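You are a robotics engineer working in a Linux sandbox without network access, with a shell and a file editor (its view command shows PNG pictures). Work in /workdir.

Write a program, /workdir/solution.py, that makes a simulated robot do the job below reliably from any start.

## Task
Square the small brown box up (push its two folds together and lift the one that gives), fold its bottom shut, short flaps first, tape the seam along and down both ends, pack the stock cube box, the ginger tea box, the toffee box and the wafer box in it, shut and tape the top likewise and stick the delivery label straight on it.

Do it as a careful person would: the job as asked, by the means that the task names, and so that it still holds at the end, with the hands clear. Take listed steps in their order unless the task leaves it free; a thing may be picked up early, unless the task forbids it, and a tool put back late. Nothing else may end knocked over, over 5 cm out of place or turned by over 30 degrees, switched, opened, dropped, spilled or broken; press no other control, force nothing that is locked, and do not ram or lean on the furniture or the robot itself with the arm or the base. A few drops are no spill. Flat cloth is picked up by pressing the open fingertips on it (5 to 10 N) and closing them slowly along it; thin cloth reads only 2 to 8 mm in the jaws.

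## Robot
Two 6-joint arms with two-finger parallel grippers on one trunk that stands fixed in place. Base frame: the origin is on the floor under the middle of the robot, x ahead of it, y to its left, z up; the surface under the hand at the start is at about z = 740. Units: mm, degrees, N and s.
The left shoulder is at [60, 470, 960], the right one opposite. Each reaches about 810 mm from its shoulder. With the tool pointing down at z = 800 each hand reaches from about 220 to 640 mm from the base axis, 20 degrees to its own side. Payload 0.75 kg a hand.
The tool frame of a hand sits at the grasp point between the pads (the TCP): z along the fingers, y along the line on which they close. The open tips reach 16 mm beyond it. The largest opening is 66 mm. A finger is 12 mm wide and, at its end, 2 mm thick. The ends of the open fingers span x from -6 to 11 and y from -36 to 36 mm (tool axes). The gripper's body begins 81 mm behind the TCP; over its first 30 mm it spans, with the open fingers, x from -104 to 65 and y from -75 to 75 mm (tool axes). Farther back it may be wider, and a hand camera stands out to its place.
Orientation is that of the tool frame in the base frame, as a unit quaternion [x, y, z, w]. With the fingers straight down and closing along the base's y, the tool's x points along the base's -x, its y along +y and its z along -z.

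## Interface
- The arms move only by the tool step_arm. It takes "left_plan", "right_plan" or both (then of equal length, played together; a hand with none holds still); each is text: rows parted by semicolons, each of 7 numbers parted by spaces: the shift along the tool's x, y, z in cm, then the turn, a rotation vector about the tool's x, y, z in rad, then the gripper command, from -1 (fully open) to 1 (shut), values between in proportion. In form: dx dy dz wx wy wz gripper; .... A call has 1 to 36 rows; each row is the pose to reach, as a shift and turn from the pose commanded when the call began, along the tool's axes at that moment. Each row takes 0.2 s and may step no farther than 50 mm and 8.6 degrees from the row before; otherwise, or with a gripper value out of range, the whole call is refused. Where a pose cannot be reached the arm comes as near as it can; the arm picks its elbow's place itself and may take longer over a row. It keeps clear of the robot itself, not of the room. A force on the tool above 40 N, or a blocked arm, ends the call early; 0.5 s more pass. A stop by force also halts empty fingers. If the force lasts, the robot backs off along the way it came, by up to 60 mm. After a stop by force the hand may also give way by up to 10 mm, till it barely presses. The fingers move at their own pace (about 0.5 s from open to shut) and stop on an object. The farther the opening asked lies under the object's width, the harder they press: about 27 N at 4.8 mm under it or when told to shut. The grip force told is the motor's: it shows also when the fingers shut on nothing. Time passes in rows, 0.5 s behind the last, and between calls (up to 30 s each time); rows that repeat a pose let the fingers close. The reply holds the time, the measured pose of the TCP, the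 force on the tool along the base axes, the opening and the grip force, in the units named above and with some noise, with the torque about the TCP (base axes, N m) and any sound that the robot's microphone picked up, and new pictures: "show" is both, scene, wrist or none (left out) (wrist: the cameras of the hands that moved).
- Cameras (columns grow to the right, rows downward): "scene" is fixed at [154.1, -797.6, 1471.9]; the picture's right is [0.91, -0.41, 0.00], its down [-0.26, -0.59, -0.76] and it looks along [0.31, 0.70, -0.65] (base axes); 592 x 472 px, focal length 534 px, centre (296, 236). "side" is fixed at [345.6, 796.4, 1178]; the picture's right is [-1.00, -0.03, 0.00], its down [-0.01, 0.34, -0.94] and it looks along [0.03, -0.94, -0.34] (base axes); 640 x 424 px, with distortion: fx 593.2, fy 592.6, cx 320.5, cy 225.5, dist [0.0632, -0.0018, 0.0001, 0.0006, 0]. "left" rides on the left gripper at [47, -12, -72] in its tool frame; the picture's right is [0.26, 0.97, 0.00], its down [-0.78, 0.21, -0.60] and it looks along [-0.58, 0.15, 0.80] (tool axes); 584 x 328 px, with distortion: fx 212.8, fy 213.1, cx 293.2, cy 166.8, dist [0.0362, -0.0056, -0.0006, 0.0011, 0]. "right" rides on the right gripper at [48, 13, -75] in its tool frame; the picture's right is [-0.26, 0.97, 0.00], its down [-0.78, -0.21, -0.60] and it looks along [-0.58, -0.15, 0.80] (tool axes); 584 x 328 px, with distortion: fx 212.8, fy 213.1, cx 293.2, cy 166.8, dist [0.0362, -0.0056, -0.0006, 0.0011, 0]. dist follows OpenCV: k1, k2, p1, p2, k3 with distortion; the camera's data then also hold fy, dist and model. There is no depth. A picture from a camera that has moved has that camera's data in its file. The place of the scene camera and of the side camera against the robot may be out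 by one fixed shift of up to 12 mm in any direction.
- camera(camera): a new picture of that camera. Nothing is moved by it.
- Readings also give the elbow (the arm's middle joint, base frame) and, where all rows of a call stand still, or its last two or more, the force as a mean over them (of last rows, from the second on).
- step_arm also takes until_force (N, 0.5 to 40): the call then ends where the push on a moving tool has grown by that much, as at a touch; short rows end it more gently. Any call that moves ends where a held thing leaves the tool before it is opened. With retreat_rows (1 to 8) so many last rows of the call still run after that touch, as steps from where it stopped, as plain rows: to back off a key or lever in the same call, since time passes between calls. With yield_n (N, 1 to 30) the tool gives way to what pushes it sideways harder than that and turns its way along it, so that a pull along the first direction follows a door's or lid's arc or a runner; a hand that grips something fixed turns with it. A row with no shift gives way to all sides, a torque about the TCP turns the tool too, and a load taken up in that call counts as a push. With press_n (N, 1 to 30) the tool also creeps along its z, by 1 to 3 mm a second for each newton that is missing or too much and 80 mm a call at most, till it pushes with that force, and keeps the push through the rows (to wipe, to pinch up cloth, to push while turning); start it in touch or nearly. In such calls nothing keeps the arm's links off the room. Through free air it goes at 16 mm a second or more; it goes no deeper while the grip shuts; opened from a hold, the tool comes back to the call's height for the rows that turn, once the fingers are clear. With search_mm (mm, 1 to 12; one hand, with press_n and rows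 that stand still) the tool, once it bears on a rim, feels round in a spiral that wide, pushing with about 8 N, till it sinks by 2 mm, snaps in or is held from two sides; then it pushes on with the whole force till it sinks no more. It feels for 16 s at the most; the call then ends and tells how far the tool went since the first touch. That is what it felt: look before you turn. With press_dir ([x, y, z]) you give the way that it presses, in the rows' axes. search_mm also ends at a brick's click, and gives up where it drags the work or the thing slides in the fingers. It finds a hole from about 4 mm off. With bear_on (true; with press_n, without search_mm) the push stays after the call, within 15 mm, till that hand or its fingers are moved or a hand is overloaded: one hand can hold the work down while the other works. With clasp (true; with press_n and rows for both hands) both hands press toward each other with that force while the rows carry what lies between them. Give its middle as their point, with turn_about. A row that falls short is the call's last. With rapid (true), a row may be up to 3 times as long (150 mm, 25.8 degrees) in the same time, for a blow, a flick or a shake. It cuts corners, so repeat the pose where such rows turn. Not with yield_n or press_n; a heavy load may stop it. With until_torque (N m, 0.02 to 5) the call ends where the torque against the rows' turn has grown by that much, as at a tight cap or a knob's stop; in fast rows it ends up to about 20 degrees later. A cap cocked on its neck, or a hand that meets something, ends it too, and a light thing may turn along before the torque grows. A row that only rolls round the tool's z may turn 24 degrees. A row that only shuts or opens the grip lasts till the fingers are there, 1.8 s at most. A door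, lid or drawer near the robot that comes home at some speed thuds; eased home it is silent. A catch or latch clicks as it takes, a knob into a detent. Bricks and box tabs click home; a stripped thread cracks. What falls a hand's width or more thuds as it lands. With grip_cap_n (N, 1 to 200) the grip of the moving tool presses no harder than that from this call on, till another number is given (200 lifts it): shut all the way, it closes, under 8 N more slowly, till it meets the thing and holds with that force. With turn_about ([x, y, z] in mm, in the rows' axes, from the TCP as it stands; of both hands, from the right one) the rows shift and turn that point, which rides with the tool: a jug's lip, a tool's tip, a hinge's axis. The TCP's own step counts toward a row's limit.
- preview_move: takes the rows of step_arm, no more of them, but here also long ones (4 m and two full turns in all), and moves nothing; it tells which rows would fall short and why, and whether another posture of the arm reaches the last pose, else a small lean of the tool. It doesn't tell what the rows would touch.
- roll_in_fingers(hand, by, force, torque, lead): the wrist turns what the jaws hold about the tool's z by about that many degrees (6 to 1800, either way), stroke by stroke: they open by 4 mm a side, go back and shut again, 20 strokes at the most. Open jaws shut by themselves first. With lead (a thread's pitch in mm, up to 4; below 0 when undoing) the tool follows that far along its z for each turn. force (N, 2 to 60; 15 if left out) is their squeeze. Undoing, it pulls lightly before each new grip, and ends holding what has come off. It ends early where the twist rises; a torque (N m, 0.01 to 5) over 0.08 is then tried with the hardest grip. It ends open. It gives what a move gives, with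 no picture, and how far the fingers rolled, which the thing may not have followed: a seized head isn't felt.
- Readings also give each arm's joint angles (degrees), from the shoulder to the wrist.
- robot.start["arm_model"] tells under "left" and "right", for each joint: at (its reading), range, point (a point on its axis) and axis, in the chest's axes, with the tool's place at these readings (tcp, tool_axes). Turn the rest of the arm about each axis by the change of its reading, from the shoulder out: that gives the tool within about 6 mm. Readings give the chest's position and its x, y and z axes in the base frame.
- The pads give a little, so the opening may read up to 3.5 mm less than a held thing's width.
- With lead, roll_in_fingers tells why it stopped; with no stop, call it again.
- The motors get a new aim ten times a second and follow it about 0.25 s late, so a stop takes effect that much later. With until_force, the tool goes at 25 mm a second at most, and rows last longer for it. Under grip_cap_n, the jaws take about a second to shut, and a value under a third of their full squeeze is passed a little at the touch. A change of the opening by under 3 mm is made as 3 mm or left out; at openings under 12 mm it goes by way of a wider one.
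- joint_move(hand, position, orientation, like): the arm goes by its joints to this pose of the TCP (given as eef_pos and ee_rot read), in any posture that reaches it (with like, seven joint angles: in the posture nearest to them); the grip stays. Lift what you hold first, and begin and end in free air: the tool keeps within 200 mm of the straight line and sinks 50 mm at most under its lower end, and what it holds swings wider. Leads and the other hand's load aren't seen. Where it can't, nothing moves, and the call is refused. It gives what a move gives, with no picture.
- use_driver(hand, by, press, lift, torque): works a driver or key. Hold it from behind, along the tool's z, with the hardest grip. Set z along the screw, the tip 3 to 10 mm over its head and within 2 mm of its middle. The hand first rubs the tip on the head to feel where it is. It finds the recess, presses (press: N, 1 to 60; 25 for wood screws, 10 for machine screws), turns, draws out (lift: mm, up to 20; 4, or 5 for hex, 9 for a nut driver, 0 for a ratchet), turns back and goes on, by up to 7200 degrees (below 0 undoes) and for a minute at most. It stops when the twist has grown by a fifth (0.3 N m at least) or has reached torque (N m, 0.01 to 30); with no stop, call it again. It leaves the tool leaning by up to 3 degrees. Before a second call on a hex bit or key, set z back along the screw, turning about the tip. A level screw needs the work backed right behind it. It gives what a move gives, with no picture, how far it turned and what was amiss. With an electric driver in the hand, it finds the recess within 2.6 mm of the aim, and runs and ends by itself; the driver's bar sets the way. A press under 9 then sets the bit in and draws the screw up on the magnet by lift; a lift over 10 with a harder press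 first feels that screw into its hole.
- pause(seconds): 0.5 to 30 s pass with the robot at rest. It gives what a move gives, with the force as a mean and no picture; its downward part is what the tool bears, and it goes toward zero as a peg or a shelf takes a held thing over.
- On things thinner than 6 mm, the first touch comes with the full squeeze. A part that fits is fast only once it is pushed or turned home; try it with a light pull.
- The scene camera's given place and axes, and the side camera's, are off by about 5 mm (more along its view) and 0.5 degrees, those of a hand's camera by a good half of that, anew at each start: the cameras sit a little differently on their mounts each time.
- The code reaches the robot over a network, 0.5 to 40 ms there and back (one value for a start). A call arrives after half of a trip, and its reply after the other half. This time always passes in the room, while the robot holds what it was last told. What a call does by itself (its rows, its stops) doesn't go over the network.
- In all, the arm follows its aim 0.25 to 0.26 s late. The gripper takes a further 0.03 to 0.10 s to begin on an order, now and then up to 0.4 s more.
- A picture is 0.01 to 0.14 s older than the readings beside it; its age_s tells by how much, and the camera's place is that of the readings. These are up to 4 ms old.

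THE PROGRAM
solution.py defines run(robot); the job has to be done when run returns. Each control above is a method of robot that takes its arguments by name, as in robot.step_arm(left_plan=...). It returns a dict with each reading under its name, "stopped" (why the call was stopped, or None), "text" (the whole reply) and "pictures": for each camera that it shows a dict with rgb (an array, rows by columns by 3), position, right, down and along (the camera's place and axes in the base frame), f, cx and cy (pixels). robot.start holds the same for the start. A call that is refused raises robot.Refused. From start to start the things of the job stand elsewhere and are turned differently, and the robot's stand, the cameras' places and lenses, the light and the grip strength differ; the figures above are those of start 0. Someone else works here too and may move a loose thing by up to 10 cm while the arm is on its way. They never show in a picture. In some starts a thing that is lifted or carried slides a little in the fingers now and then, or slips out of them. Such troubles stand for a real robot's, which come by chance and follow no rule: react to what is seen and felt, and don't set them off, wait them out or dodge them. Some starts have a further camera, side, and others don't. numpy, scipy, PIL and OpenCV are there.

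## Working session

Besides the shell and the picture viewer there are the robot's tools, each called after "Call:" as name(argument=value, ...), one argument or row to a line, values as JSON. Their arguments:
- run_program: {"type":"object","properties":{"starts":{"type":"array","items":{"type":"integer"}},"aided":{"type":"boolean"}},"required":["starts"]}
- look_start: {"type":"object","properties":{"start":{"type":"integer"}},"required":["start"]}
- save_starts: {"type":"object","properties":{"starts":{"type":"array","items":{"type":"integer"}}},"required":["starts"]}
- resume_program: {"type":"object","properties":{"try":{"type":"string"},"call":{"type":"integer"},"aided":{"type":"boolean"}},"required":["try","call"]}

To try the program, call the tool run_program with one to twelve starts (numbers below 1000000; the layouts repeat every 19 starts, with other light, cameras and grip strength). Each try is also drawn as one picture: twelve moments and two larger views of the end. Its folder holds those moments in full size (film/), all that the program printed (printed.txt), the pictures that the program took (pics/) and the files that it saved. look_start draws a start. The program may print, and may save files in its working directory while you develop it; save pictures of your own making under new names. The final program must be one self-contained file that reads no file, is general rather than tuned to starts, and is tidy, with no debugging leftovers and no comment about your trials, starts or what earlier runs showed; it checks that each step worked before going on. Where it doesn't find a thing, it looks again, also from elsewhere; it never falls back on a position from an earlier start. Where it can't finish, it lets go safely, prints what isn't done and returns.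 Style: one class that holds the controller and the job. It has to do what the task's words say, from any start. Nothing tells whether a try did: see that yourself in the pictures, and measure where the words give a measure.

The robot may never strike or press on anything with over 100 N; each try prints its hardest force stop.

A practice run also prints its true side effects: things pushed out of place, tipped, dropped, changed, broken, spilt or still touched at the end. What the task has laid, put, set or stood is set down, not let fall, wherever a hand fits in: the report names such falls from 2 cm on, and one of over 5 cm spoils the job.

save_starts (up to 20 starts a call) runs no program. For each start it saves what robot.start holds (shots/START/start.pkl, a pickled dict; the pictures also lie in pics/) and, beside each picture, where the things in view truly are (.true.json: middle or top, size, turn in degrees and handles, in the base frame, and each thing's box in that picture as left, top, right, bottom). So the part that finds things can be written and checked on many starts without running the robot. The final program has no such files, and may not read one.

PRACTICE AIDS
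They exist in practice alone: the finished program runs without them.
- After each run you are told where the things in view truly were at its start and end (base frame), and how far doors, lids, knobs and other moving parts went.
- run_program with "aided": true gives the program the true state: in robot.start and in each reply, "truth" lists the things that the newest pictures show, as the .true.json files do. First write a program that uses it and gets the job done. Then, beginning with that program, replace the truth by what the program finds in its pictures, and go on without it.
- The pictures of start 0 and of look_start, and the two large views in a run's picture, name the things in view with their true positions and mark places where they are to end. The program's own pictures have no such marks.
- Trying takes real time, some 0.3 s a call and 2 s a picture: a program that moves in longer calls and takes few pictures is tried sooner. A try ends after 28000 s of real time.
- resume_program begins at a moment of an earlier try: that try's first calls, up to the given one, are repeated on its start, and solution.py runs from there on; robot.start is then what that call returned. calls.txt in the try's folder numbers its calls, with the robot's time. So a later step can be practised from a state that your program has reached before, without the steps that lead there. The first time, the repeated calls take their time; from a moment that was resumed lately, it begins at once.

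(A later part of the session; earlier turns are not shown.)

```bash
cd /workdir && ls src && wc src/* && sed -n 380,620p src/g_job.py
```

```text
a_geom.py
b_box.py
b_see.py
b_things.py
b_ways.py
c_ctrl.py
d_look.py
e_find.py
f_carry.py
g_job.py
z_run.py
   212   1211   7833 src/a_geom.py
    43    294   1850 src/b_box.py
    97    644   5202 src/b_see.py
   107    782   5573 src/b_things.py
   229   2127  12569 src/b_ways.py
   363   2413  19353 src/c_ctrl.py
   120    924   7886 src/d_look.py
   137   1008   8501 src/e_find.py
   157    945   8548 src/f_carry.py
   662   4220  37167 src/g_job.py
     4      3     43 src/z_run.py
  2131  14571 114525 total
            raise RuntimeError('the long flaps are not down')

    def see_gun(self, again=False):
        """Finds how the gun sits between the jaws: roughly by its colours, then by its edges. It seldom slides again."""
        def gun(s):
            return shifted(about([2, 0, 4], UP, s[4]) @ about([2, 0, 4], EY, s[0]), s[1:4]) @ inv(gun_grip(11))

        def misfit(s, width):
            pixels = project(view, self.mount['right'], apply(gun(s), GUN_EDGES))
            misses = map_coordinates(to_edge, pixels.T[::-1], order=1, cval=1.3 * width)
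            slid = again * min((((s - self.seat) / [.8, 1, 2, 1, 9]) ** 2).sum(), 30)
            return slid + ((s / [20, 3, 2, 3, 1.5]) ** 2).sum() - np.exp(-(misses / width) ** 2).sum()
        view = self.picture('right')
        slopes = [cv2.Sobel(1000 * view['logs'], -1, *axis).astype(np.int16) for axis in ((1, 0), (0, 1))]
        to_edge = cv2.distanceTransform(255 - cv2.Canny(*slopes, 110, 260, L2gradient=True), cv2.DIST_L2, 0)
        rough = self.search([view], lambda s: gun_model(self.at('right') @ gun(s)),
                            [np.r_[a, 2, 0, 0, 1] for a in range(-42, 31, 6)], [3, 3, 2, 0, 0])
        fits = [rough + [a, x + a / 2, y, z + a, 0] for a in range(-8, 9, 2) for x, y, z in itertools.product((-2, 0, 2), repeat=3)]
        for width, count in ((5, 14), (3, 8), (1.7, 4)):
            fits = sorted(fits, key=partial(misfit, width=width))[:count] + [self.seat]
            fits = [minimize(misfit, s, width, options=dict(eps=.03, maxiter=25)).x for s in fits]
        found = min(fits, key=partial(misfit, width=1.7))
        self.seat = found if misfit(found, 1.7) < -.3 * len(GUN_EDGES) else rough
        self.grip = inv(gun(self.seat * [1, 1, 1, 1, 0]))

    def find_gun(self):
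        """Finds the gun, and draws it over the table if it has fallen or lies where it cannot be taken for taping."""
        def merit(x):
            return self.rate('right', descent(lying(x, GUN_HEIGHT) @ gun_grip(15)), ('tape gun', 'table'), 44)[0]

        def room(x):
            return min(gap(solid, self.obstacles(('tape gun', 'shoulders'))) for solid in gun_solids(x)[2:])
        x = self.see('right', 'tape gun')
        if self.gun_home is None or 'tape gun' not in self.dropped and np.abs(x - self.gun_home).max() > 35:
            shifts = [(11 + ahead / 20 + turn / 3, x + [ahead, 0, turn]) for ahead in (0, 30) for turn in (0, 9, 16)]
            (self.gun_home,), _ = self.best([(0, x)] + shifts, merit)
        for _ in range(6):
            x = self.known['tape gun']
            away = np.r_[self.gun_home[:2] - x[:2], wrap(self.gun_home[2] - x[2], 360)]
            if np.abs(away / [2, 2, 1]).max() < (8 if merit(x) > 0 else 3):
                break
            self.dropped['tape gun'] = 'right'
            steps = [(10 * (2 - far - turn), away * [far, far, turn]) for far in (1, .5, 0) for turn in (1, .6, .3, 0)]
            steps = [(cost - min(0, *map(room, x + np.outer([.3, .6, 1], step))), step) for cost, step in steps
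                     if np.abs(step).max() > .25 * np.abs(away).max()]
            options = [(cost + along / 10 + abs(slant) / 6 - turn / 60, x + step, along, slant, turn) for cost, step in steps
                       for along, slant in ((0, 0), (0, 24), (40, -15), (90, -25), (90, 0), (100, 32)) for turn in (180, 0)]
            self.draw('right', 'tape gun', lambda *o: gun_drawing(self.known['tape gun'], *o), options, 22, 44, 100)
        self.dropped.pop('tape gun', None)

    def take_gun(self):
        """Brings the gun to the far end of the box, and tells whether it sits well enough in the hand to tape with."""
        course = partial(self.course, self.stance, self.known[self.stance])
        self.find_gun()
        costs = {slant: 38 - slant - course(gun_grip(slant))[1] for slant in (15, 11, 7)}
        options = [(cost + abs(aside - 76) / 10 - turn / 8 + nearer / 15, slant, aside, turn, nearer)
                   for slant, cost in costs.items() for aside in (76, 60) for turn in (0, -20, -40) for nearer in (0, 50, 100)]
        self.take('right', 'tape gun', lambda *o: gun_picking(self.known['tape gun'], *o), options, 22, 44, 100)
        G = gun_pose(self.known['tape gun'])
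        self.grip = inv(G) @ self.aim('right') @ pose((inv(self.aim('right')) @ self.at('right'))[:3, 3] * [1, 0, 1])
        self.held['right'], self.load['right'] = gun_load(self.grip)
        self.move({'right': self.holding['right'][1][3:]}, mm=8, deg=3)
        self.reach('right', course(self.grip)[0], ('box',))
        self.see_gun()
        return any(path[0, 4] * self.wanted['right'][4] > 0 and self.ease(path) > 3 for path in self.ways('right', course(self.grip)[0]))

    def roll(self, steps, mm=6, pried=0):
        """Takes the gun through some steps, and gives what was heard: tape rips as it is laid, and snaps as it is cut."""
        grip, self.heard = about(self.grip[:3, 3], UP, pried) @ self.grip, ''
        self.move({'right': [taping(self.box(), *step) @ grip for step in steps]}, mm=mm, deg=3)
        return self.heard

    def pried(self, width):
        """The degrees by which the gun has given way, from how far it pries the jaws open beyond this width."""
        return np.clip(4.7 * (self.reading['right_width'] - width), 0, 18)

    def roll_on(self, steps, width):
        """Feels for an end of the box with the roller and rolls along it, again and harder if the tape does not take."""
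        before, (x, *first), (_, *last) = steps
        end = np.sign(x)
        for harder in (0, 3, 6):
            taken = 'rip' in self.roll([before, (x - end * harder, *first)], 4, -end * self.pried(width))
            pried = -end * self.pried(width)
            gun = self.at('right') @ inv(self.grip) @ about(self.grip[:3, 3], UP, -pried)
            wall, _, z = apply(inv(self.box()) @ gun, ROLLER)
            aim = wall - end * (11 + harder)
            if 'rip' in self.roll([(aim, z + 5, *first[1:]), (aim, *last)], 4, pried) and taken or harder == 6:
                return
            self.roll([(before[0] + 5 * end, *last), (before[0] + 5 * end, *first)], 8, pried)

    def cut(self, steps, width):
        return any('snap' in self.roll([(x + deeper, *rest) for x, *rest in steps], 6, self.pried(width)) for deeper in (0, 4, 8))

    def tape(self):
        """Runs the gun up the far end, along the seam and down the near end, and cuts the tape there."""
        for _ in range(2):
            if self.take_gun():
                break
            self.put_back('right')
        else:
            raise RuntimeError('the tape gun keeps slipping')
        steps, width = taping_steps(self.stance, self.grip), self.reading['right_width']
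        self.roll(steps['come'], mm=10)
        self.roll_on(steps['up'], width)
        self.roll(steps['over'])
        self.see_gun(again=True)
        steps = taping_steps(self.stance, self.grip)
        self.roll(steps['start'])
        aside, _ = self.choose('left', partial(holding_aside, self.aim('left'), self.box()),
                               [(turn / 2, turn) for turn in range(0, 33, 8)], ('box',))
        self.move({'left': aside[1:]}, mm=10)
        self.roll(steps['along'])
        self.roll(steps['round'])
        self.see_gun(again=True)
        self.roll_on(steps['down'], width)
        cut = self.cut(steps['cut'], width)
        self.roll(steps['off'], mm=10)
        self.move({'left': [aside[2], back(aside[2], 100)]})
        self.busy.clear()
        self.put_back('right')
        if not cut:
            raise RuntimeError('the tape was not cut')

    def taped(self, end, looks=3):
        """Whether there is tape down the far (1) or the near end (-1), or along the seam (0). In one look, glare may hide it."""
        B = self.box()
        points = np.linspace([113.5 * end, 0, 43], [113.5 * end, 0, 21], 6) if end else np.linspace([-95, 0, TOP], [95, 0, TOP], 20)
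        places = self.viewpoints('right', apply(B, points.mean(0)), (180, 280), (30, 55) if end else (10, 45), ('box',),
                                 heading(-end * B[:3, 0]) + np.array([-35, 35]) if end else (0, 360), 22, 1000)
        if not len(places):
            raise RuntimeError('the tape is not to be seen')
        self.opening['right'], seen, found, tried = OPEN, False, False, []
        for _ in range(looks):
            self.go_to_any('right', [q for q in places if all(np.abs(q - p)[:3].max() > .2 for p in tried)] or places)
            tried.append(self.wanted['right'])
            view = self.picture('right')
            pixels = np.array([project(view, self.camera(view), apply(B, points + y * EY)) for y in (-7, 7, -52, 52)]).T[::-1]
            hue = map_coordinates(cv2.blur(view['layers'][0] - view['layers'][1], (3, 3)), pixels, order=1)
            light = np.log(map_coordinates(view['layers'][2], pixels, order=1) + .02)
            visible = map_coordinates(view['colours'] != COLOURS.index('hidden'), pixels, order=0).all(1)
            browner, brighter = (shade[:, :2].min(1) - shade[:, 2:].max(1) for shade in (hue, light))
            seen, found = seen | visible, found | visible & ((browner > .12) | (brighter > .1))
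            if found.sum() > .8 * max(seen.sum(), len(points) / 2):
                return True
        return False

    def seal(self):
        """Shuts and tapes the upper end of the box, unless that is found done."""
        folded = self.known[self.stance][4 + RIGHT] > 30
        self.see('right', self.stance, otherwise={LEFT: 50, RIGHT: 50} if folded else None)
        if folded:
            if all(map(self.taped, (1, 0, -1))):
                return
            self.note_flaps({LEFT: 50, RIGHT: 50})
        self.shut()
        self.tape()
        if not all(map(self.taped, (1, 0, -1))):
            raise RuntimeError('the tape has gaps')

    # -------------------------------------------------------------- the label

    def labelling(self):
        """The left hand's ways to peel the label off and to lay it on the box, the label's place there, and their merit."""
        def ways(turn, side, aside):
            grip, place = label_grip(turn, side), self.box() @ pose([0, aside, TOP])
            return peeling(lying(self.known['feeder'], FEEDER_HEIGHT), grip), laying(place, grip), place

        def merit(*option):
            return least(self.rate('left', way, (touched,), 26)[0] for way, touched in zip(ways(*option), ('feeder', 'box')))
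        option, found = self.best([(abs(turn + 15) / 5 + aside / 10, turn, side, aside)
                                   for turn in (0, -15, -25, -35, -45) for side in (1, -1) for aside in (0, 12, 25)], merit)
        return *ways(*option), found

    def peel(self):
        """Takes the label from its feeder; the box makes way if it has to."""
        self.see('left', 'feeder')
        if self.labelling()[3] < GOOD:
            self.see('right', 'upright')
            self.slide(self.filling)
        way = self.labelling()[0]
        self.opening['left'] = 26
        self.reach('left', way, ('feeder',))
        self.settle('left')
        self.move({'left': way[1]}, mm=6)
        self.jaws('left', 0)
        self.move({'left': way[2:]}, mm=6)
        self.pinch = inv(lying(self.known['feeder'], FEEDER_HEIGHT)) @ way[1]

    def label_error(self, place):
        """The label's pose as seen from the place where it should lie."""
        self.note('label', [*place[:2, 3], heading(place[:, 0])])
        return inv(place) @ lying(self.see('right', 'label'), place[2, 3])

    def lay_label(self):
        """Lays the label on the box without letting go of it, and again if it lies askew. Gives its place and the hand's way."""
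        self.busy = {'left'}
        for askew in (2.5, 3.5, 5):
            self.see('right', 'upright')
            places = [(aside / 10, self.box() @ pose([0, aside, TOP])) for aside in (0, 12, 25)]
            (place,), _ = self.best(places, lambda place: self.rate('left', laying(place, self.pinch), ('box',))[0])
            lay, self.held['left'] = laying(place, self.pinch), np.array([[0, 0, 65, 50.]])
            self.reach('left', lay, ('box',))
            self.held['left'] = np.zeros((0, 4))
            if self.unmoved('right', 'upright'):
                self.move({'left': lay[1:3]}, mm=6, deg=3)
                error = self.label_error(place) if self.setbacks < 2 else pose()
                if np.less(apart(error, pose()), (18, askew)).all():
                    return place, lay
                self.move({'left': lay[1::-1]}, mm=8, deg=3)
                self.pinch = inv(error) @ self.pinch
        raise RuntimeError('the label does not lie straight')

    def label(self):
        if self.pinch is None:
            self.peel()
        place, lay = self.lay_label()
        self.dab(place, [38])
        self.opening['left'], self.pinch = 14, None
        self.move({'left': [lay[3], lay[3]]})
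        self.move({'left': lay[4]}, mm=4)
        self.move({'left': lay[5]})
        self.busy.clear()
        self.move({'right': shifted(self.aim('right'), 35 * UP)})
        self.dab(place, [14, -14, -42])
        self.move({'right': shifted(self.aim('right'), 60 * UP)})
        print('The label lies %.0f mm and %.0f degrees off its place.' % apart(self.label_error(place), pose()))

    def dab(self, place, spots):
        """Presses the label on at some spots along it, and stays on the last."""
        way, _ = self.choose('right', partial(dabbing, place, spots), [(0, 1), (0, -1)], ('box',), 36)
        self.opening['right'] = 36
        self.reach('right', way, ('box',))
        self.move({'right': way[1:]}, mm=6)

    # -------------------------------------------------------------- the whole job

    def let_go(self):
        """Draws both hands back from whatever they touch, and sets down what they hold."""
        self.busy.clear()
        for hand in SIDE:
            width = self.reading[hand + '_width']
```

```bash
cd /workdir && cat src/b_things.py && cat src/f_carry.py
```

```text
# ------------------------------------------------------------------ the things
# A thing is known by a vector x that begins with its place on the table and its heading.
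# Its model is a dict from looks (see evidence) to convex shapes, each given by its corners.

CARD = 'card tape/yellow green red blue'
GOODS = {'stock cube box': ('yellow', (75, 48, 30)), 'ginger tea box': ('green', (80, 52, 40)),
         'toffee box': ('red', (78, 50, 32)), 'wafer box': ('blue', (80, 54, 38))}
GOODS_LOAD = np.array([0, 0, 0, .8])
FACES = ([0, 1, 2], [0, 2, 1], [1, 2, 0])
FEEDER_HEIGHT = 815.3
ROLL, ROLLER = np.array([36, 10, 0.]), np.array([141, -49, 0.])


def flat_model(x):
    """The flat carton about its middle: x from its left fold to its right one, y toward its top flaps."""
    sheets = [(-184, 7, -35, 12, 124), (-33, 12.5, 183, 12.5, 128), (-184, 1, 34, 1, 128), (36, 1, 184, 4, 124)]
    shapes = [apply(lying(x), [(u, s * half, z) for u, z in ((left, low), (right, high)) for s in (1, -1)])
              for left, low, right, high, half in sheets]
    return {CARD: shapes + [corners(block(lying(x), [-183, -123, 4], [183, 123, 7]))]}


def flat_solids(x):
    return [block(lying(x), [-185, -128, 0], [185, 128, 13])]


def goods_solids(name, x):
    """One of the goods; x[3] tells on which face it lies."""
    half = np.array(GOODS[name][1])[FACES[round(x[3])]] / 2
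    return [(lying(x, TABLE + half[2]), half)]


def goods_look(name):
    others = [colour for colour, _ in GOODS.values() if colour != GOODS[name][0]]
    return GOODS[name][0] + '/white ' + ' '.join(others)


def gun_pose(x):
    """The frame of the tape gun: x from its handle to its roller, z along its roll's axis. x[3] tells how it rests."""
    over, tipped, height = ((0, 0, 29), (180, 0, 27), (90, 6, 46), (-90, -21, 49))[round(x[3])]
    return lying(x, TABLE + height) @ pose(R=rot(EX, over) @ rot(UP, tipped))


def gun_arc(radius, z, angles=range(0, 360, 15)):
    return [ROLL + (radius * cos(a), radius * sin(a), z) for a in angles]


def gun_model(G, plate=''):
    """Roll, core and handle, and the colours of the plate if that may hide them."""
    handle = [(x, -18 + s * y, t * z) for x in (-152.5, -23) for y, z in ((11, 11), (7, 16)) for s in (1, -1) for t in (1, -1)]
    return {'tape red/card white' + plate: [apply(G, gun_arc(54.3, -24) + gun_arc(54.3, 24))],
            'red/white' + plate: [apply(G, gun_arc(37.5, -24 if plate else 25)), apply(G, handle)]}


# The edges of roll, core, plate and neck that show to the camera of a hand that holds the gun.
GUN_EDGES = np.vstack([gun_arc(54.3, 24, range(110, 260, 3)), gun_arc(37.9, 24, range(110, 260, 3)),
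                       gun_arc(54.3, -24, range(182, 226, 2)), np.linspace([-30, -35.8, -25.6], [8, -35.8, -25.6], 16),
                       np.linspace([-38, 22.2, -25.6], [-24, 22.2, -25.6], 8),
                       np.linspace([-23.3, -28, -25.6], [-23.3, -8, -25.6], 16)])


def gun_load(grip):
    """Balls that cover the gun, and where its weight acts, in the frame of a tool that holds it."""
    balls = np.array([(35, 11, 0, 58), (95, -25, 0, 36), (135, -42, 0, 32), (-70, -18, 0, 22), (-105, -18, 0, 22),
                      (-138, -18, 0, 22)], float)
    return np.column_stack([apply(inv(grip), balls[:, :3]), balls[:, 3]]), np.r_[inv(grip)[:3, 3], 4.5]


def gun_solids(x):
    G = gun_pose(x)
    roll = [block(G @ pose(ROLL, rot(UP, a)), [-50, -27, -29], [50, 27, 29]) for a in (0, 60, 120)]
    return roll + [block(G, [-154, -30, -29], [-20, -6, 16]), block(G, [80, -62, -29], [154, 10, 27])]


def label_solid(L):
    return block(L, [-57, -38, 0], [57, 38, 0])


def feeder_solids(x):
    return [block(lying(x, FEEDER_HEIGHT), [-33, -60, -75], [85, 60, -1]), label_solid(lying(x, FEEDER_HEIGHT))]


def leaflet_solids(x, depth=150):
    return [block(lying(x) @ pose(R=rot(EY, 25)), [0, -212, 0], [depth, 212, 300])]


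def thing(solids, look, height, distance, slant, model=None, extras=(), rests=0):
    """How to see a thing: at what height to aim, from how far, how slanted; its further numbers' spread, its ways to rest."""
    return dict(solids=solids, look=look, height=height, distance=distance, slant=slant, spread=[40, 40, 20, *extras], rests=rests,
                model=model or (lambda x: {look: [corners(solid) for solid in solids(x)]}))


THINGS = {
    'flat': thing(flat_solids, CARD, 750, (330, 450), (0, 35), flat_model),
    'tube': thing(partial(box_solids, 'tube'), CARD, 820, (340, 480), (25, 55), extras=[20, 2, 2, 2, 2]),
    'inverted': thing(partial(box_solids, 'inverted'), CARD, 870, (380, 480), (45, 65), extras=[4, 3, 3, 3, 3]),
    'upright': thing(partial(box_solids, 'upright'), CARD, 820, (340, 460), (40, 60), extras=[1, 3, 3, 3, 3]),
    'tape gun': thing(gun_solids, 'tape/', 780, (200, 290), (0, 30),
                      lambda x: gun_model(gun_pose(x), ' grey table card' * (round(x[3]) == 1)), [.01], 4),
    'feeder': thing(feeder_solids, 'white/', FEEDER_HEIGHT, (180, 280), (0, 40),
                    lambda x: {'white/': [corners(feeder_solids(x)[1])]}),
    'label': thing(lambda x: [label_solid(lying(x, BOX_HEIGHT['upright'] + TOP + 1))], 'white/', 846, (190, 290), (0, 45)),
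    'leaflet': thing(leaflet_solids, 'white/', 800, (400, 500), (20, 60),
                     lambda x: {'white/card tape grey': [corners(leaflet_solids(x, 0)[0])]}),
    **{name: thing(partial(goods_solids, name), goods_look(name), 765, (190, 290), (0, 30), None, [.01], 3)
       for name in GOODS}}
STANCES = ('flat', 'tube', 'inverted', 'upright')

    # -------------------------------------------------------------- carrying things

    def take(self, hand, name, script, options, width, opening, force):
        """Closes a hand on a thing, the best way that a script gives, and gives the option for that way.

        A way goes down to the grip in three poses; the fourth is where the thing would be put back.
        """
        def plan():
            option, _ = self.best(options, lambda *o: self.rate(hand, script(*o), (name, 'table'), opening)[0])
            self.reach(hand, script(*option), (name, 'table'))
            return option, script(*option)
        for _ in range(5):
            self.opening[hand], before = opening, self.known[name]
            plan()
            if np.linalg.norm(self.see(hand, name, here=True)[:2] - before[:2]) > 15:
                continue
            self.opening[hand] = opening
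            option, way = plan()
            self.move({hand: way[1]}, mm=16)
            self.settle(hand)
            if self.unmoved(hand, name):
                self.move({hand: way[2]}, mm=8)
                if -5 < self.jaws(hand, 0, rows=6, grip_cap_n=force) - width < 9:
                    self.holding[hand] = (name, way, opening, width)
                    del self.solids[name]
                    return option
                self.jaws(hand, opening, grip_cap_n=200)
            self.move({hand: way[1::-1]}, mm=16)
        raise RuntimeError('the fingers missed the %s' % name)

    def put(self, hand, way, opening, into=None):
        """Sets what a hand holds down at the end of a way, and goes back along it."""
        self.reach(hand, way, ('table',))
        if into and not self.unmoved(hand, into):
            raise RuntimeError('the box has been moved')
        self.move({hand: way[1:-1]}, mm=14)
        self.settle(hand)
        self.move({hand: way[-1]}, mm=6)
        self.unload(hand)
        self.jaws(hand, opening, rows=3)
        self.move({hand: way[1::-1] if into else descent(way[-1])[0]}, mm=14, grip_cap_n=200)

    def lost(self, hand):
        return hand in self.holding and self.reading[hand + '_width'] < self.holding[hand][3] - 7

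    def unload(self, hand):
        self.load[hand], self.held[hand] = np.zeros(4), np.zeros((0, 4))
        return self.holding.pop(hand)[0]

    def put_back(self, hand):
        name, way, opening, _ = self.holding[hand]
        self.put(hand, way[:2:-1], opening)
        self.note(name, self.known[name])

    def draw(self, hand, name, script, options, *grasp):
        """Draws a thing over the table, to a place that comes first in each of a script's options."""
        place, *_ = self.take(hand, name, script, options, *grasp)
        _, way, *grasp = self.holding[hand]
        self.known[name], self.holding[hand] = place, (name, way[:3] + way[-1:], *grasp)
        self.move({hand: way[3:]}, mm=7, deg=3)
        self.put_back(hand)
        self.see(hand, name, here=True)

    def drag(self, name, point, pull, turns, force):
        """Draws a thing over the table by bearing on it with the shut right hand."""
        way, _ = self.choose('right', partial(dragging, point, pull), [(0, turn) for turn in turns], (name, 'table'), 0)
        self.opening['right'] = 0
        self.reach('right', way, (name, 'table'))
        self.move({'right': way[1]}, mm=12)
        self.move({'right': [shifted(way[2], -(force and self.bear('right', force)) * UP), way[3]]}, mm=6)

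    def grip_for(self, hand, name, solid, grips):
        """The best of some grips on one of the goods, and its merit."""
        return self.best(grips, lambda *grip: self.rate(hand, goods_picking(solid, *grip), (name, 'table'), OPEN)[0])

    def lift_goods(self, hand, name, grips):
        """Picks up one of the goods, and gives the tool's pose in its frame."""
        def script(*grip):
            return goods_picking(self.solids[name][0], *grip)
        half = self.solids[name][0][1]
        pitch, _, side = self.take(hand, name, script, grips, 2 * half[1] - 1, OPEN, 6)
        grip = shifted(goods_grip(half, pitch, 0, side), (self.at(hand) - self.aim(hand))[2, 3] * UP)
        self.load[hand] = GOODS_LOAD
        self.held[hand] = np.array([[*apply(inv(grip), [x, 0, 0]), half[2]] for x in (-24, 0, 24)])
        self.move({hand: self.holding[hand][1][4:]}, mm=14)
        return grip

    def handy(self, name, x):
        """The merit of the right hand's grip for packing one of the goods that lies at x."""
        return self.grip_for('right', name, goods_solids(name, x)[0], PACKING_GRIPS)[1]

    def free_spots(self, name):
        spots = [np.r_[x, y, turn, self.known[name][3]] for y in np.arange(-40, self.table[1] - 50, 40)
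                 for x in np.arange(max(self.table[0] + 38, 265), 510, 45) for turn in range(-165, 180, 45)]
        return [x for x in spots if gap(goods_solids(name, x)[0], self.obstacles((name,))) > 25]

    def draw_goods(self, name, free=lambda x: True):
        """If one of the goods can only be gripped askew, too weakly to lift it, this draws it nearer, best to a free spot."""
        def script(x, *grip):
            return goods_picking(self.solids[name][0], *grip)[:3] + goods_picking(goods_solids(name, x)[0], *grip)[2:3]

        def liftable(x):
            return max(self.grip_for(hand, name, goods_solids(name, x)[0], LEVEL_GRIPS)[1] for hand in SIDE)

        def merits(x):
            for share in (1, .5):
                yield 3 * gap(goods_solids(name, start + share * (x - start))[0], self.obstacles((name,))) - 45 * share
            yield self.rate(hand, script(x, *grips[hand][0]), (name, 'table'), OPEN)[0] + 15
            yield liftable(x) - 12 * (not free(x))
        start, (solid,) = self.known[name], self.solids[name]
        if liftable(start) < 0:
            grips = {hand: self.grip_for(hand, name, solid, SHIFTING_GRIPS) for hand in SIDE}
            hand = max(SIDE, key=lambda h: grips[h][1])
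            places = [start + [*shift, 0] for shift in itertools.product(range(-120, 41, 40), range(-40, 81, 40), range(-75, 76, 25))]
            (place,), _ = self.best([(math.dist(x[:2], (430, 60)) / 20 + abs(x[2] - start[2]) / 15, x) for x in places],
                                    lambda x: least(merits(x)))
            self.draw(hand, name, script, [(cost, place, *grip) for cost, *grip in SHIFTING_GRIPS], 2 * solid[1][1], OPEN, 6)

    def shift_goods(self, name, spots):
        """Sets one of the goods on one of some spots, best where the right hand can take it, and tells whether it could."""
        def spot_for(hand, grip):
            def merit(x):
                way = descent(goods_solids(name, x)[0][0] @ grip)
                found = self.rate(hand, way, (name, 'table'), OPEN, load=GOODS_LOAD)[0]
                return found if found < WORST else found + np.clip(self.handy(name, x) - 20, -12, 0)
            return self.best([(abs(x[1]) / 100, x) for x in spots], merit)
        self.draw_goods(name)
        solid, = self.solids[name]
        grips = {hand: self.grip_for(hand, name, solid, SHIFTING_GRIPS) for hand in SIDE}
        merits = {hand: merit - abs(roll) / 1.5 + 4 * SIDE[hand] for hand, ((pitch, roll, side), merit) in grips.items()
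                  if merit > WORST and spot_for(hand, goods_grip(solid[1], pitch, 0, side))[1] > -12}
        if not merits:
            return False
        hand = max(merits, key=merits.get)
        grip = self.lift_goods(hand, name, SHIFTING_GRIPS)
        (spot,), _ = spot_for(hand, grip)
        self.put(hand, descent(goods_solids(name, spot)[0][0] @ grip), OPEN)
        self.note(name, spot)
        return True

    def choose_both(self, script, options, openings, ignore=()):
        """The ways that a script gives the two hands for the best of its options, and their merit."""
        option, merit = self.best(options, lambda *o: least(self.rate(hand, script(hand, *o), ('box', *ignore), opening)[0]
                                                            for hand, opening in zip(SIDE, openings)))
        return {hand: script(hand, *option) for hand in SIDE}, merit

    def together(self, ways, openings, ignore=('box',)):
        """Takes both hands to the beginnings of their ways."""
        for hand, opening in zip(SIDE, openings):
            self.opening[hand] = opening
            self.reach(hand, ways[hand], ignore)
            self.busy.add(hand)
        self.busy.clear()

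    def both(self, ways, first, last, mm):
        self.move({hand: ways[hand][first:last + 1] for hand in SIDE}, mm=mm, deg=6)
```

```bash
cd /workdir && sed -n 620,670p src/g_job.py && cat src/e_find.py && grep -n "def gun_drawing" -B22 -A45 src/b_ways.py
```

```text
            width = self.reading[hand + '_width']
            if self.lost(hand):
                name = self.unload(hand)
                self.dropped[name] = hand
                self.note(name, np.r_[self.at(hand)[:2, 3], self.known[name][2:]])
                self.jaws(hand, OPEN, grip_cap_n=200)
            elif hand not in self.holding and width > self.opening[hand] + 1.5:
                self.jaws(hand, min(width + 25, OPEN), grip_cap_n=200)
            ways = [shifted(back(self.at(hand), far), up * UP) for far, up in ((50, 40), (0, 60), (50, 0))]
            ways = [T for T in ways if self.follow(hand, self.wanted[hand], [T], [6]) is not None]
            if ways and self.clearance(hand, self.wanted[hand])[0] < 20:
                self.move({hand: ways[0]}, mm=10)
        for hand in list(self.holding):
            self.put_back(hand)
        for hand in SIDE:
            self.park(hand)

    def steps(self):
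        return [('find the things', self.survey), ('square the box', self.square), ('stand it up', self.stand_up),
                ('shut and tape its bottom', self.seal), ('turn it over', self.turn_over),
                *[('pack %d of the goods' % count, partial(self.pack, count)) for count in (1, 2, 3, 4)],
                ('shut and tape the top', self.seal), ('stick the label on', self.label), ('clear the hands', self.let_go)]

    def attempt(self, what, step):
        try:
            step()
            return True
        except Exception as trouble:
            print('Could not %s: %s.' % (what, trouble))
            return False

    def work(self):
        steps = self.steps()
        for k, (what, step) in enumerate(steps):
            for self.setbacks in range(5):
                if self.attempt(what, step):
                    break
                for remedy in (('let go', self.let_go), ('find what has fallen', self.find_fallen_goods)):
                    self.attempt(*remedy) or self.attempt(*remedy)
            else:
                print('Not done: %s.' % ', '.join(what for what, _ in steps[k:]))
                return
        print('The box is packed, taped and labelled.')

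    # -------------------------------------------------------------- finding things

    def note(self, name, x):
        """Keeps what is known of a thing; the box is one thing in whichever stance."""
        self.known[name] = np.array(x, float)
        if name in STANCES:
            self.stance = name
        if name != 'label':
            self.solids['box' if name in STANCES else name] = THINGS[name]['solids'](self.known[name])

    def fit(self, views, name, guesses):
        """A thing's numbers as some views show them, and whether its outline matches them well."""
        model, spread = THINGS[name]['model'], np.array(THINGS[name]['spread'])
        x = self.search(views, model, guesses, np.r_[20, 20, 10, np.where(spread[3:] > 10, 24, 0)])
        x, hits, sought, doubt = self.refine(views, model, x, spread)
        return x, hits.sum() > max(.5 * sought.sum(), 12) and doubt[:3].max() < 2

    def spot(self, views, name, low, high, headings, extras=()):
        """Guesses at a thing's numbers, from the patches of its colour between two corners of the table."""
        patches = self.blobs(views, THINGS[name]['look'], THINGS[name]['height'], low, high)
        guesses = [np.r_[p, a, extras] for p in patches for a in headings]
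        return [np.r_[apply(gun_pose(x), -ROLL)[:2], x[2:]] for x in guesses] if name == 'tape gun' else guesses

    def see(self, hand, name, here=False, otherwise=None):
        """Finds a thing anew with a hand's camera: from where that is, if here, and else or then from elsewhere.

        For the box, otherwise gives the angles that some flaps have if they are not as they should be.
        """
        kind, before, views, fallen = THINGS[name], self.known[name], [], name in self.dropped
        x = before
        for attempt in range(4):
            wider = 60 * attempt + 140 * fallen
            if attempt or not here:
                if attempt > 1 and OTHER[hand] not in self.busy:
                    self.park(OTHER[hand])
                fan = 22 + 15 * attempt if name in BOX_HEIGHT else 180
                places = self.viewpoints(hand, np.r_[x[:2], kind['height']], np.add(kind['distance'], [140 * fallen, wider]),
                                         np.add(kind['slant'], [0, 5 * attempt]),
                                         ('box' if name in (*STANCES, 'label') else name,),
                                         heading(x[:2] - SHOULDER[hand][:2]) + np.array([-fan, fan]))
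                places = [q for q in places if all(apart(self.tool(hand, q), self.tool(hand, view['joints']))[1] > 35
                                                   for view in views)]
                if not places:
                    continue
                self.opening[hand] = OPEN
                self.go_to_any(hand, places, 4 * (name in STANCES))
            views = views[-1:] + [self.picture(hand)]
            turns = (0, 45, 90, 135) if name in GOODS else before[2] + np.arange(-20, 340 if fallen else 21, 20)
            area = before[:2] + np.array([[-1], [1]]) * (130 + wider + 100 * fallen)
            rests = range(kind['rests'] if attempt or fallen else 0) or [before[3:]]
            guesses = [before] + [guess for rest in rests for guess in self.spot(views, name, *area, turns, rest)]
            x, sure = self.fit(views, name, guesses + [with_flaps(guess, otherwise) for guess in guesses if otherwise])
            if sure:
                self.note(name, x)
                return x
        raise RuntimeError('the %s is not to be seen' % ('box' if name in STANCES else name))

    def unmoved(self, hand, name):
        """Whether, seen from where a hand is, a thing still stands where it was found."""
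        kind, before = THINGS[name], self.known[name]
        x, hits, sought, _ = self.refine([self.picture(hand)], kind['model'], before, np.minimum(kind['spread'], 4),
                                         widths=(16, 8, 4, 3))
        return hits[0] >= .3 * sought[0] - 3 and np.linalg.norm(x[:2] - before[:2]) < (16 if name in STANCES else 8)

    def adjust(self, views, x, widths):
        """Fits the flat carton's place and the errors of both arms and their cameras to views of the carton."""
        def model(x):
            for hand, errors in zip(SIDE, x[3:].reshape(2, 15)):
                self.offset[hand], self.base[hand] = np.radians(errors[:6]), errors[6:9]
                self.mount[hand] = shifted(MOUNT[hand], errors[9:12]) @ pose(R=cv2.Rodrigues(np.radians(errors[12:]))[0])
            return flat_model(x)
        spread = [1e4] * 3 + [.8, .8, .8, 3, 3, 3, 12, 5, 5, 5, 4, 4, .3, .3, .3] * 2
        x, hits, sought, _ = self.refine(views, model, x, spread, np.r_[x[:3], np.zeros(30)], widths)
        model(x)
        return x, hits / np.maximum(sought, 1)

    def overview(self, shift):
        """Pictures of the whole table from both hands, high above it."""
        def above(hand, pitch):
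            R = rot(EY, -pitch) @ rot(UP, -15 * SIDE[hand]) @ DOWN
            return pose([310 + 2 * pitch, 230 * SIDE[hand] - 100 + shift, 1110], R)
        views = []
        for hand in sorted(SIDE, key=lambda h: -self.arm_gap(h, self.postures(h, above(h, -5))[0])[0]):
            self.reach(hand, [above(hand, -5), above(hand, 15)])
        for pitch in (-5, 15):
            self.move({hand: [above(hand, pitch)] * 2 for hand in SIDE})
            views += [self.picture(hand) for hand in SIDE]
        return views

    def tour(self, hand, target, count=7):
        """Pictures of a point from postures that differ as much as they can."""
        places, chosen, views = self.viewpoints(hand, target, (200, 430), (0, 55), ('unseen',), count=1200), [self.wanted[hand]], []
        for _ in range(min(count, len(places))):
            chosen.append(places[np.linalg.norm((places[:, None] - chosen) * [2, 2, 2, 1, 1.5, .7], axis=2).min(1).argmax()])
        chosen = chosen[1:]
        while chosen:
            self.travel(hand, chosen.pop(np.argmin([np.abs(q - self.wanted[hand]).sum() for q in chosen])))
            views.append(self.picture(hand))
        return views

    def table_edges(self, views):
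        """How near to the robot and how far to the left the table top reaches."""
        grid = np.mgrid[150:700:5, -600:560:5, TABLE:TABLE + 1].reshape(3, -1).T
        top = grid[sum(self.shows(view, grid, 'table') - .6 * ~self.shows(view, grid, 'hidden') for view in views) > 0]
        return np.percentile(top[:, 0], 1), np.percentile(top[:, 1], 99)

    def survey(self):
        """Calibrates both arms on the flat carton's outline, and finds everything on the table."""
        self.solids['unseen'] = [block(pose(), [STAND, -800, 700], [900, 600, 830]), block(pose(), [640, -800, 700], [900, 600, 1050])]
        views = self.overview(self.random.uniform(-60, 60) if self.cast else 0)
        guesses = self.spot(views, 'flat', (120, -600), (680, 100), range(-135, -40, 30))
        if not guesses:
            raise RuntimeError('the flat box is not to be seen')
        x = np.r_[self.search(views, flat_model, guesses, [24, 24, 12]), np.zeros(30)]
        x, _ = self.adjust(views, x, (40, 30, 20, 10, 5, 3))
        for hand in SIDE:
            self.park(OTHER[hand])
            views += self.tour(hand, apply(lying(x), [-60 * SIDE[hand], 0, 0]))
        x, shares = self.adjust(views, x, (30, 20, 10, 5, 3, 2, 2))
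        if np.sort(shares)[2] < .45:
            raise RuntimeError('the pictures of the flat box do not agree')
        self.note('flat', x[:3])
        self.table = self.table_edges(views[:4])
        areas = {'tape gun': ((200, -850), (780, -200), (-30, 0, 30, 60), 0), 'feeder': ((380, -150), (780, 450), (-30, 0, 30)),
                 'leaflet': ((550, -750), (1100, 250), (-30, 0, 30)),
                 **{name: ((170, -220), (740, 480), (0, 45, 90, 135), 0) for name in GOODS}}
        for name, area in areas.items():
            guesses, model = self.spot(views[:4], name, *area), THINGS[name]['model']
            if not guesses and name != 'leaflet':
                raise RuntimeError('the %s is not to be seen' % name)
            if name == 'feeder':
                model = lambda x: {**THINGS['feeder']['model'](x), 'dark/white grey': [corners(feeder_solids(x)[0])]}
            if guesses:
                rough = self.search(views[:4], model, guesses, np.r_[24, 24, 12, np.zeros(len(guesses[0]) - 3)])
                self.note(name, self.fit(views, name, [rough])[0])
        del self.solids['unseen']
2-# ------------------------------------------------------------------ how the hands do each thing
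3-
4-def descent(T):
5-    return [shifted(T, 110 * UP), shifted(T, 42 * UP), T]
6-
7-
8-def goods_grip(half, pitch, roll, side):
9-    """A grip across one of the goods, in its frame. If it is rolled, the lower fingertip nudges it first."""
10-    R = rot(EX, roll) @ axes(lean(side * EX, pitch), x=side * EX)
11-    return tip([-side * np.clip(pitch, -9, 9), 8 * sin(roll), max(half[2] - 18, 33 * abs(sin(roll)) + 2 - half[2])], R)
12-
13-
14-def goods_picking(solid, *grip):
15-    T = solid[0] @ goods_grip(solid[1], *grip)
16-    above = shifted(back(T, 80), 30 * UP)
17-    return [above, back(T, 42), T, T, shifted(T, 25 * UP), above]
18-
19-
20-def gun_grip(slant):
21-    return tip([slant / 2 - 42.5, -18, -18], axes(lean(EX, slant), y=-EY))
22-
23-
24:def gun_drawing(x, place, along, slant, turn):
25-    grip = shifted(gun_grip(slant), -along * EX) @ pose(R=rot(UP, turn))
26-    return [*descent(gun_pose(x) @ grip), gun_pose(place) @ grip]
27-
28-
29-def gun_hanging(x, place, along, slant, turn, around):
30-    """Held lightly by the end of its handle, the gun swings down in the jaws. So it is turned, and laid down nose first."""
31-    def hand(point, toward, slant, turn):
32-        return pose(point, rot(UP, toward) @ gun_grip(slant)[:3, :3] @ rot(UP, turn))
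33-    pivot, over = [-40 - along, -18, 0], 180 * round(x[3])
34-    start = np.r_[apply(gun_pose(x), pivot)[:2], TABLE + 26]
35-    arc = [apply(gun_pose(place) @ about([154, 0, -29], EY, a), pivot) for a in (80, 70, 58, 45, 30, 15, 0)]
36-    first, last = (np.r_[p[:2], arc[0][2] + 25] for p in (start, arc[0]))
37-    return [*descent(hand(start, x[2], slant, turn)), hand(first, x[2], 0, turn),
38-            hand((first + last) / 2, x[2] + (wrap(place[2] + over - x[2]) + around) / 2, 0, turn),
39-            *[hand(p, place[2], a, turn + over) for p, a in zip([last, last, *arc], (0, 30, 30, 30, 30, 20, 10, 0, 0))]]
40-
41-
42-def gun_picking(x, slant, aside, turn, nearer):
43-    """The gun is gripped, drawn nearer and round, and rolled up on its sole: lifted as it lies, it would tip."""
44-    G, grip = gun_pose(x + [-nearer, 0, turn, 0]), gun_grip(slant)
45-    way = [G @ about([148, -57, -29], rot(UP, -aside) @ EY, a) @ grip for a in (0, 17, 34, 51, 68)]
46-    lifted = about(way[-1][:3, 3], rot(UP, x[2] + turn - aside) @ EY, 10) @ way[-1]
47-    return [*descent(gun_pose(x) @ grip), gun_pose(x) @ grip, *way, shifted(lifted, 60 * UP)]
48-
49-
50-def dragging(point, pull, turn):
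51-    """The shut right hand comes down on a point, goes along and rises."""
52-    return [tip(point + share * pull + z * UP, rot(UP, turn) @ axes(lean(EX, 6), x=EY))
53-            for share, z in ((0, 41), (0, 0), (1, 0), (1, 41))]
54-
55-
56-def dragged(x, along, pull):
57-    """Where that leaves the carton, which trails behind the finger, less so from its left end."""
58-    turned = x[2] + math.degrees(pull @ lying(x)[:3, 1] * max(along, along / 2) / (along ** 2 + 110 ** 2))
59-    return np.r_[(apply(lying(x), along * EX) + pull - rot(UP, turned) @ EX * along)[:2], turned]
60-
61-
62-def squaring_stop(x, heel, slant, side):
63-    """The shut left hand at the flat carton's left fold: above, down on the table, following the rising wall, off."""
64-    F = lying(x) @ pose([-185, 0, 0])
65-    steps = [(-14, 55, slant), (-11, -2, slant), (-5, 8, slant), (26, 14, 36), (45, 27, 43), (14, 32, 43), (-75, 125, 43)]
66-    return [F @ tip([u, 0, z], rot(EX, heel) @ axes(lean(EX, a), x=side * EY)) for u, z, a in steps]
67-
68-
69-def squaring_lift(x, slant, y, side):
```

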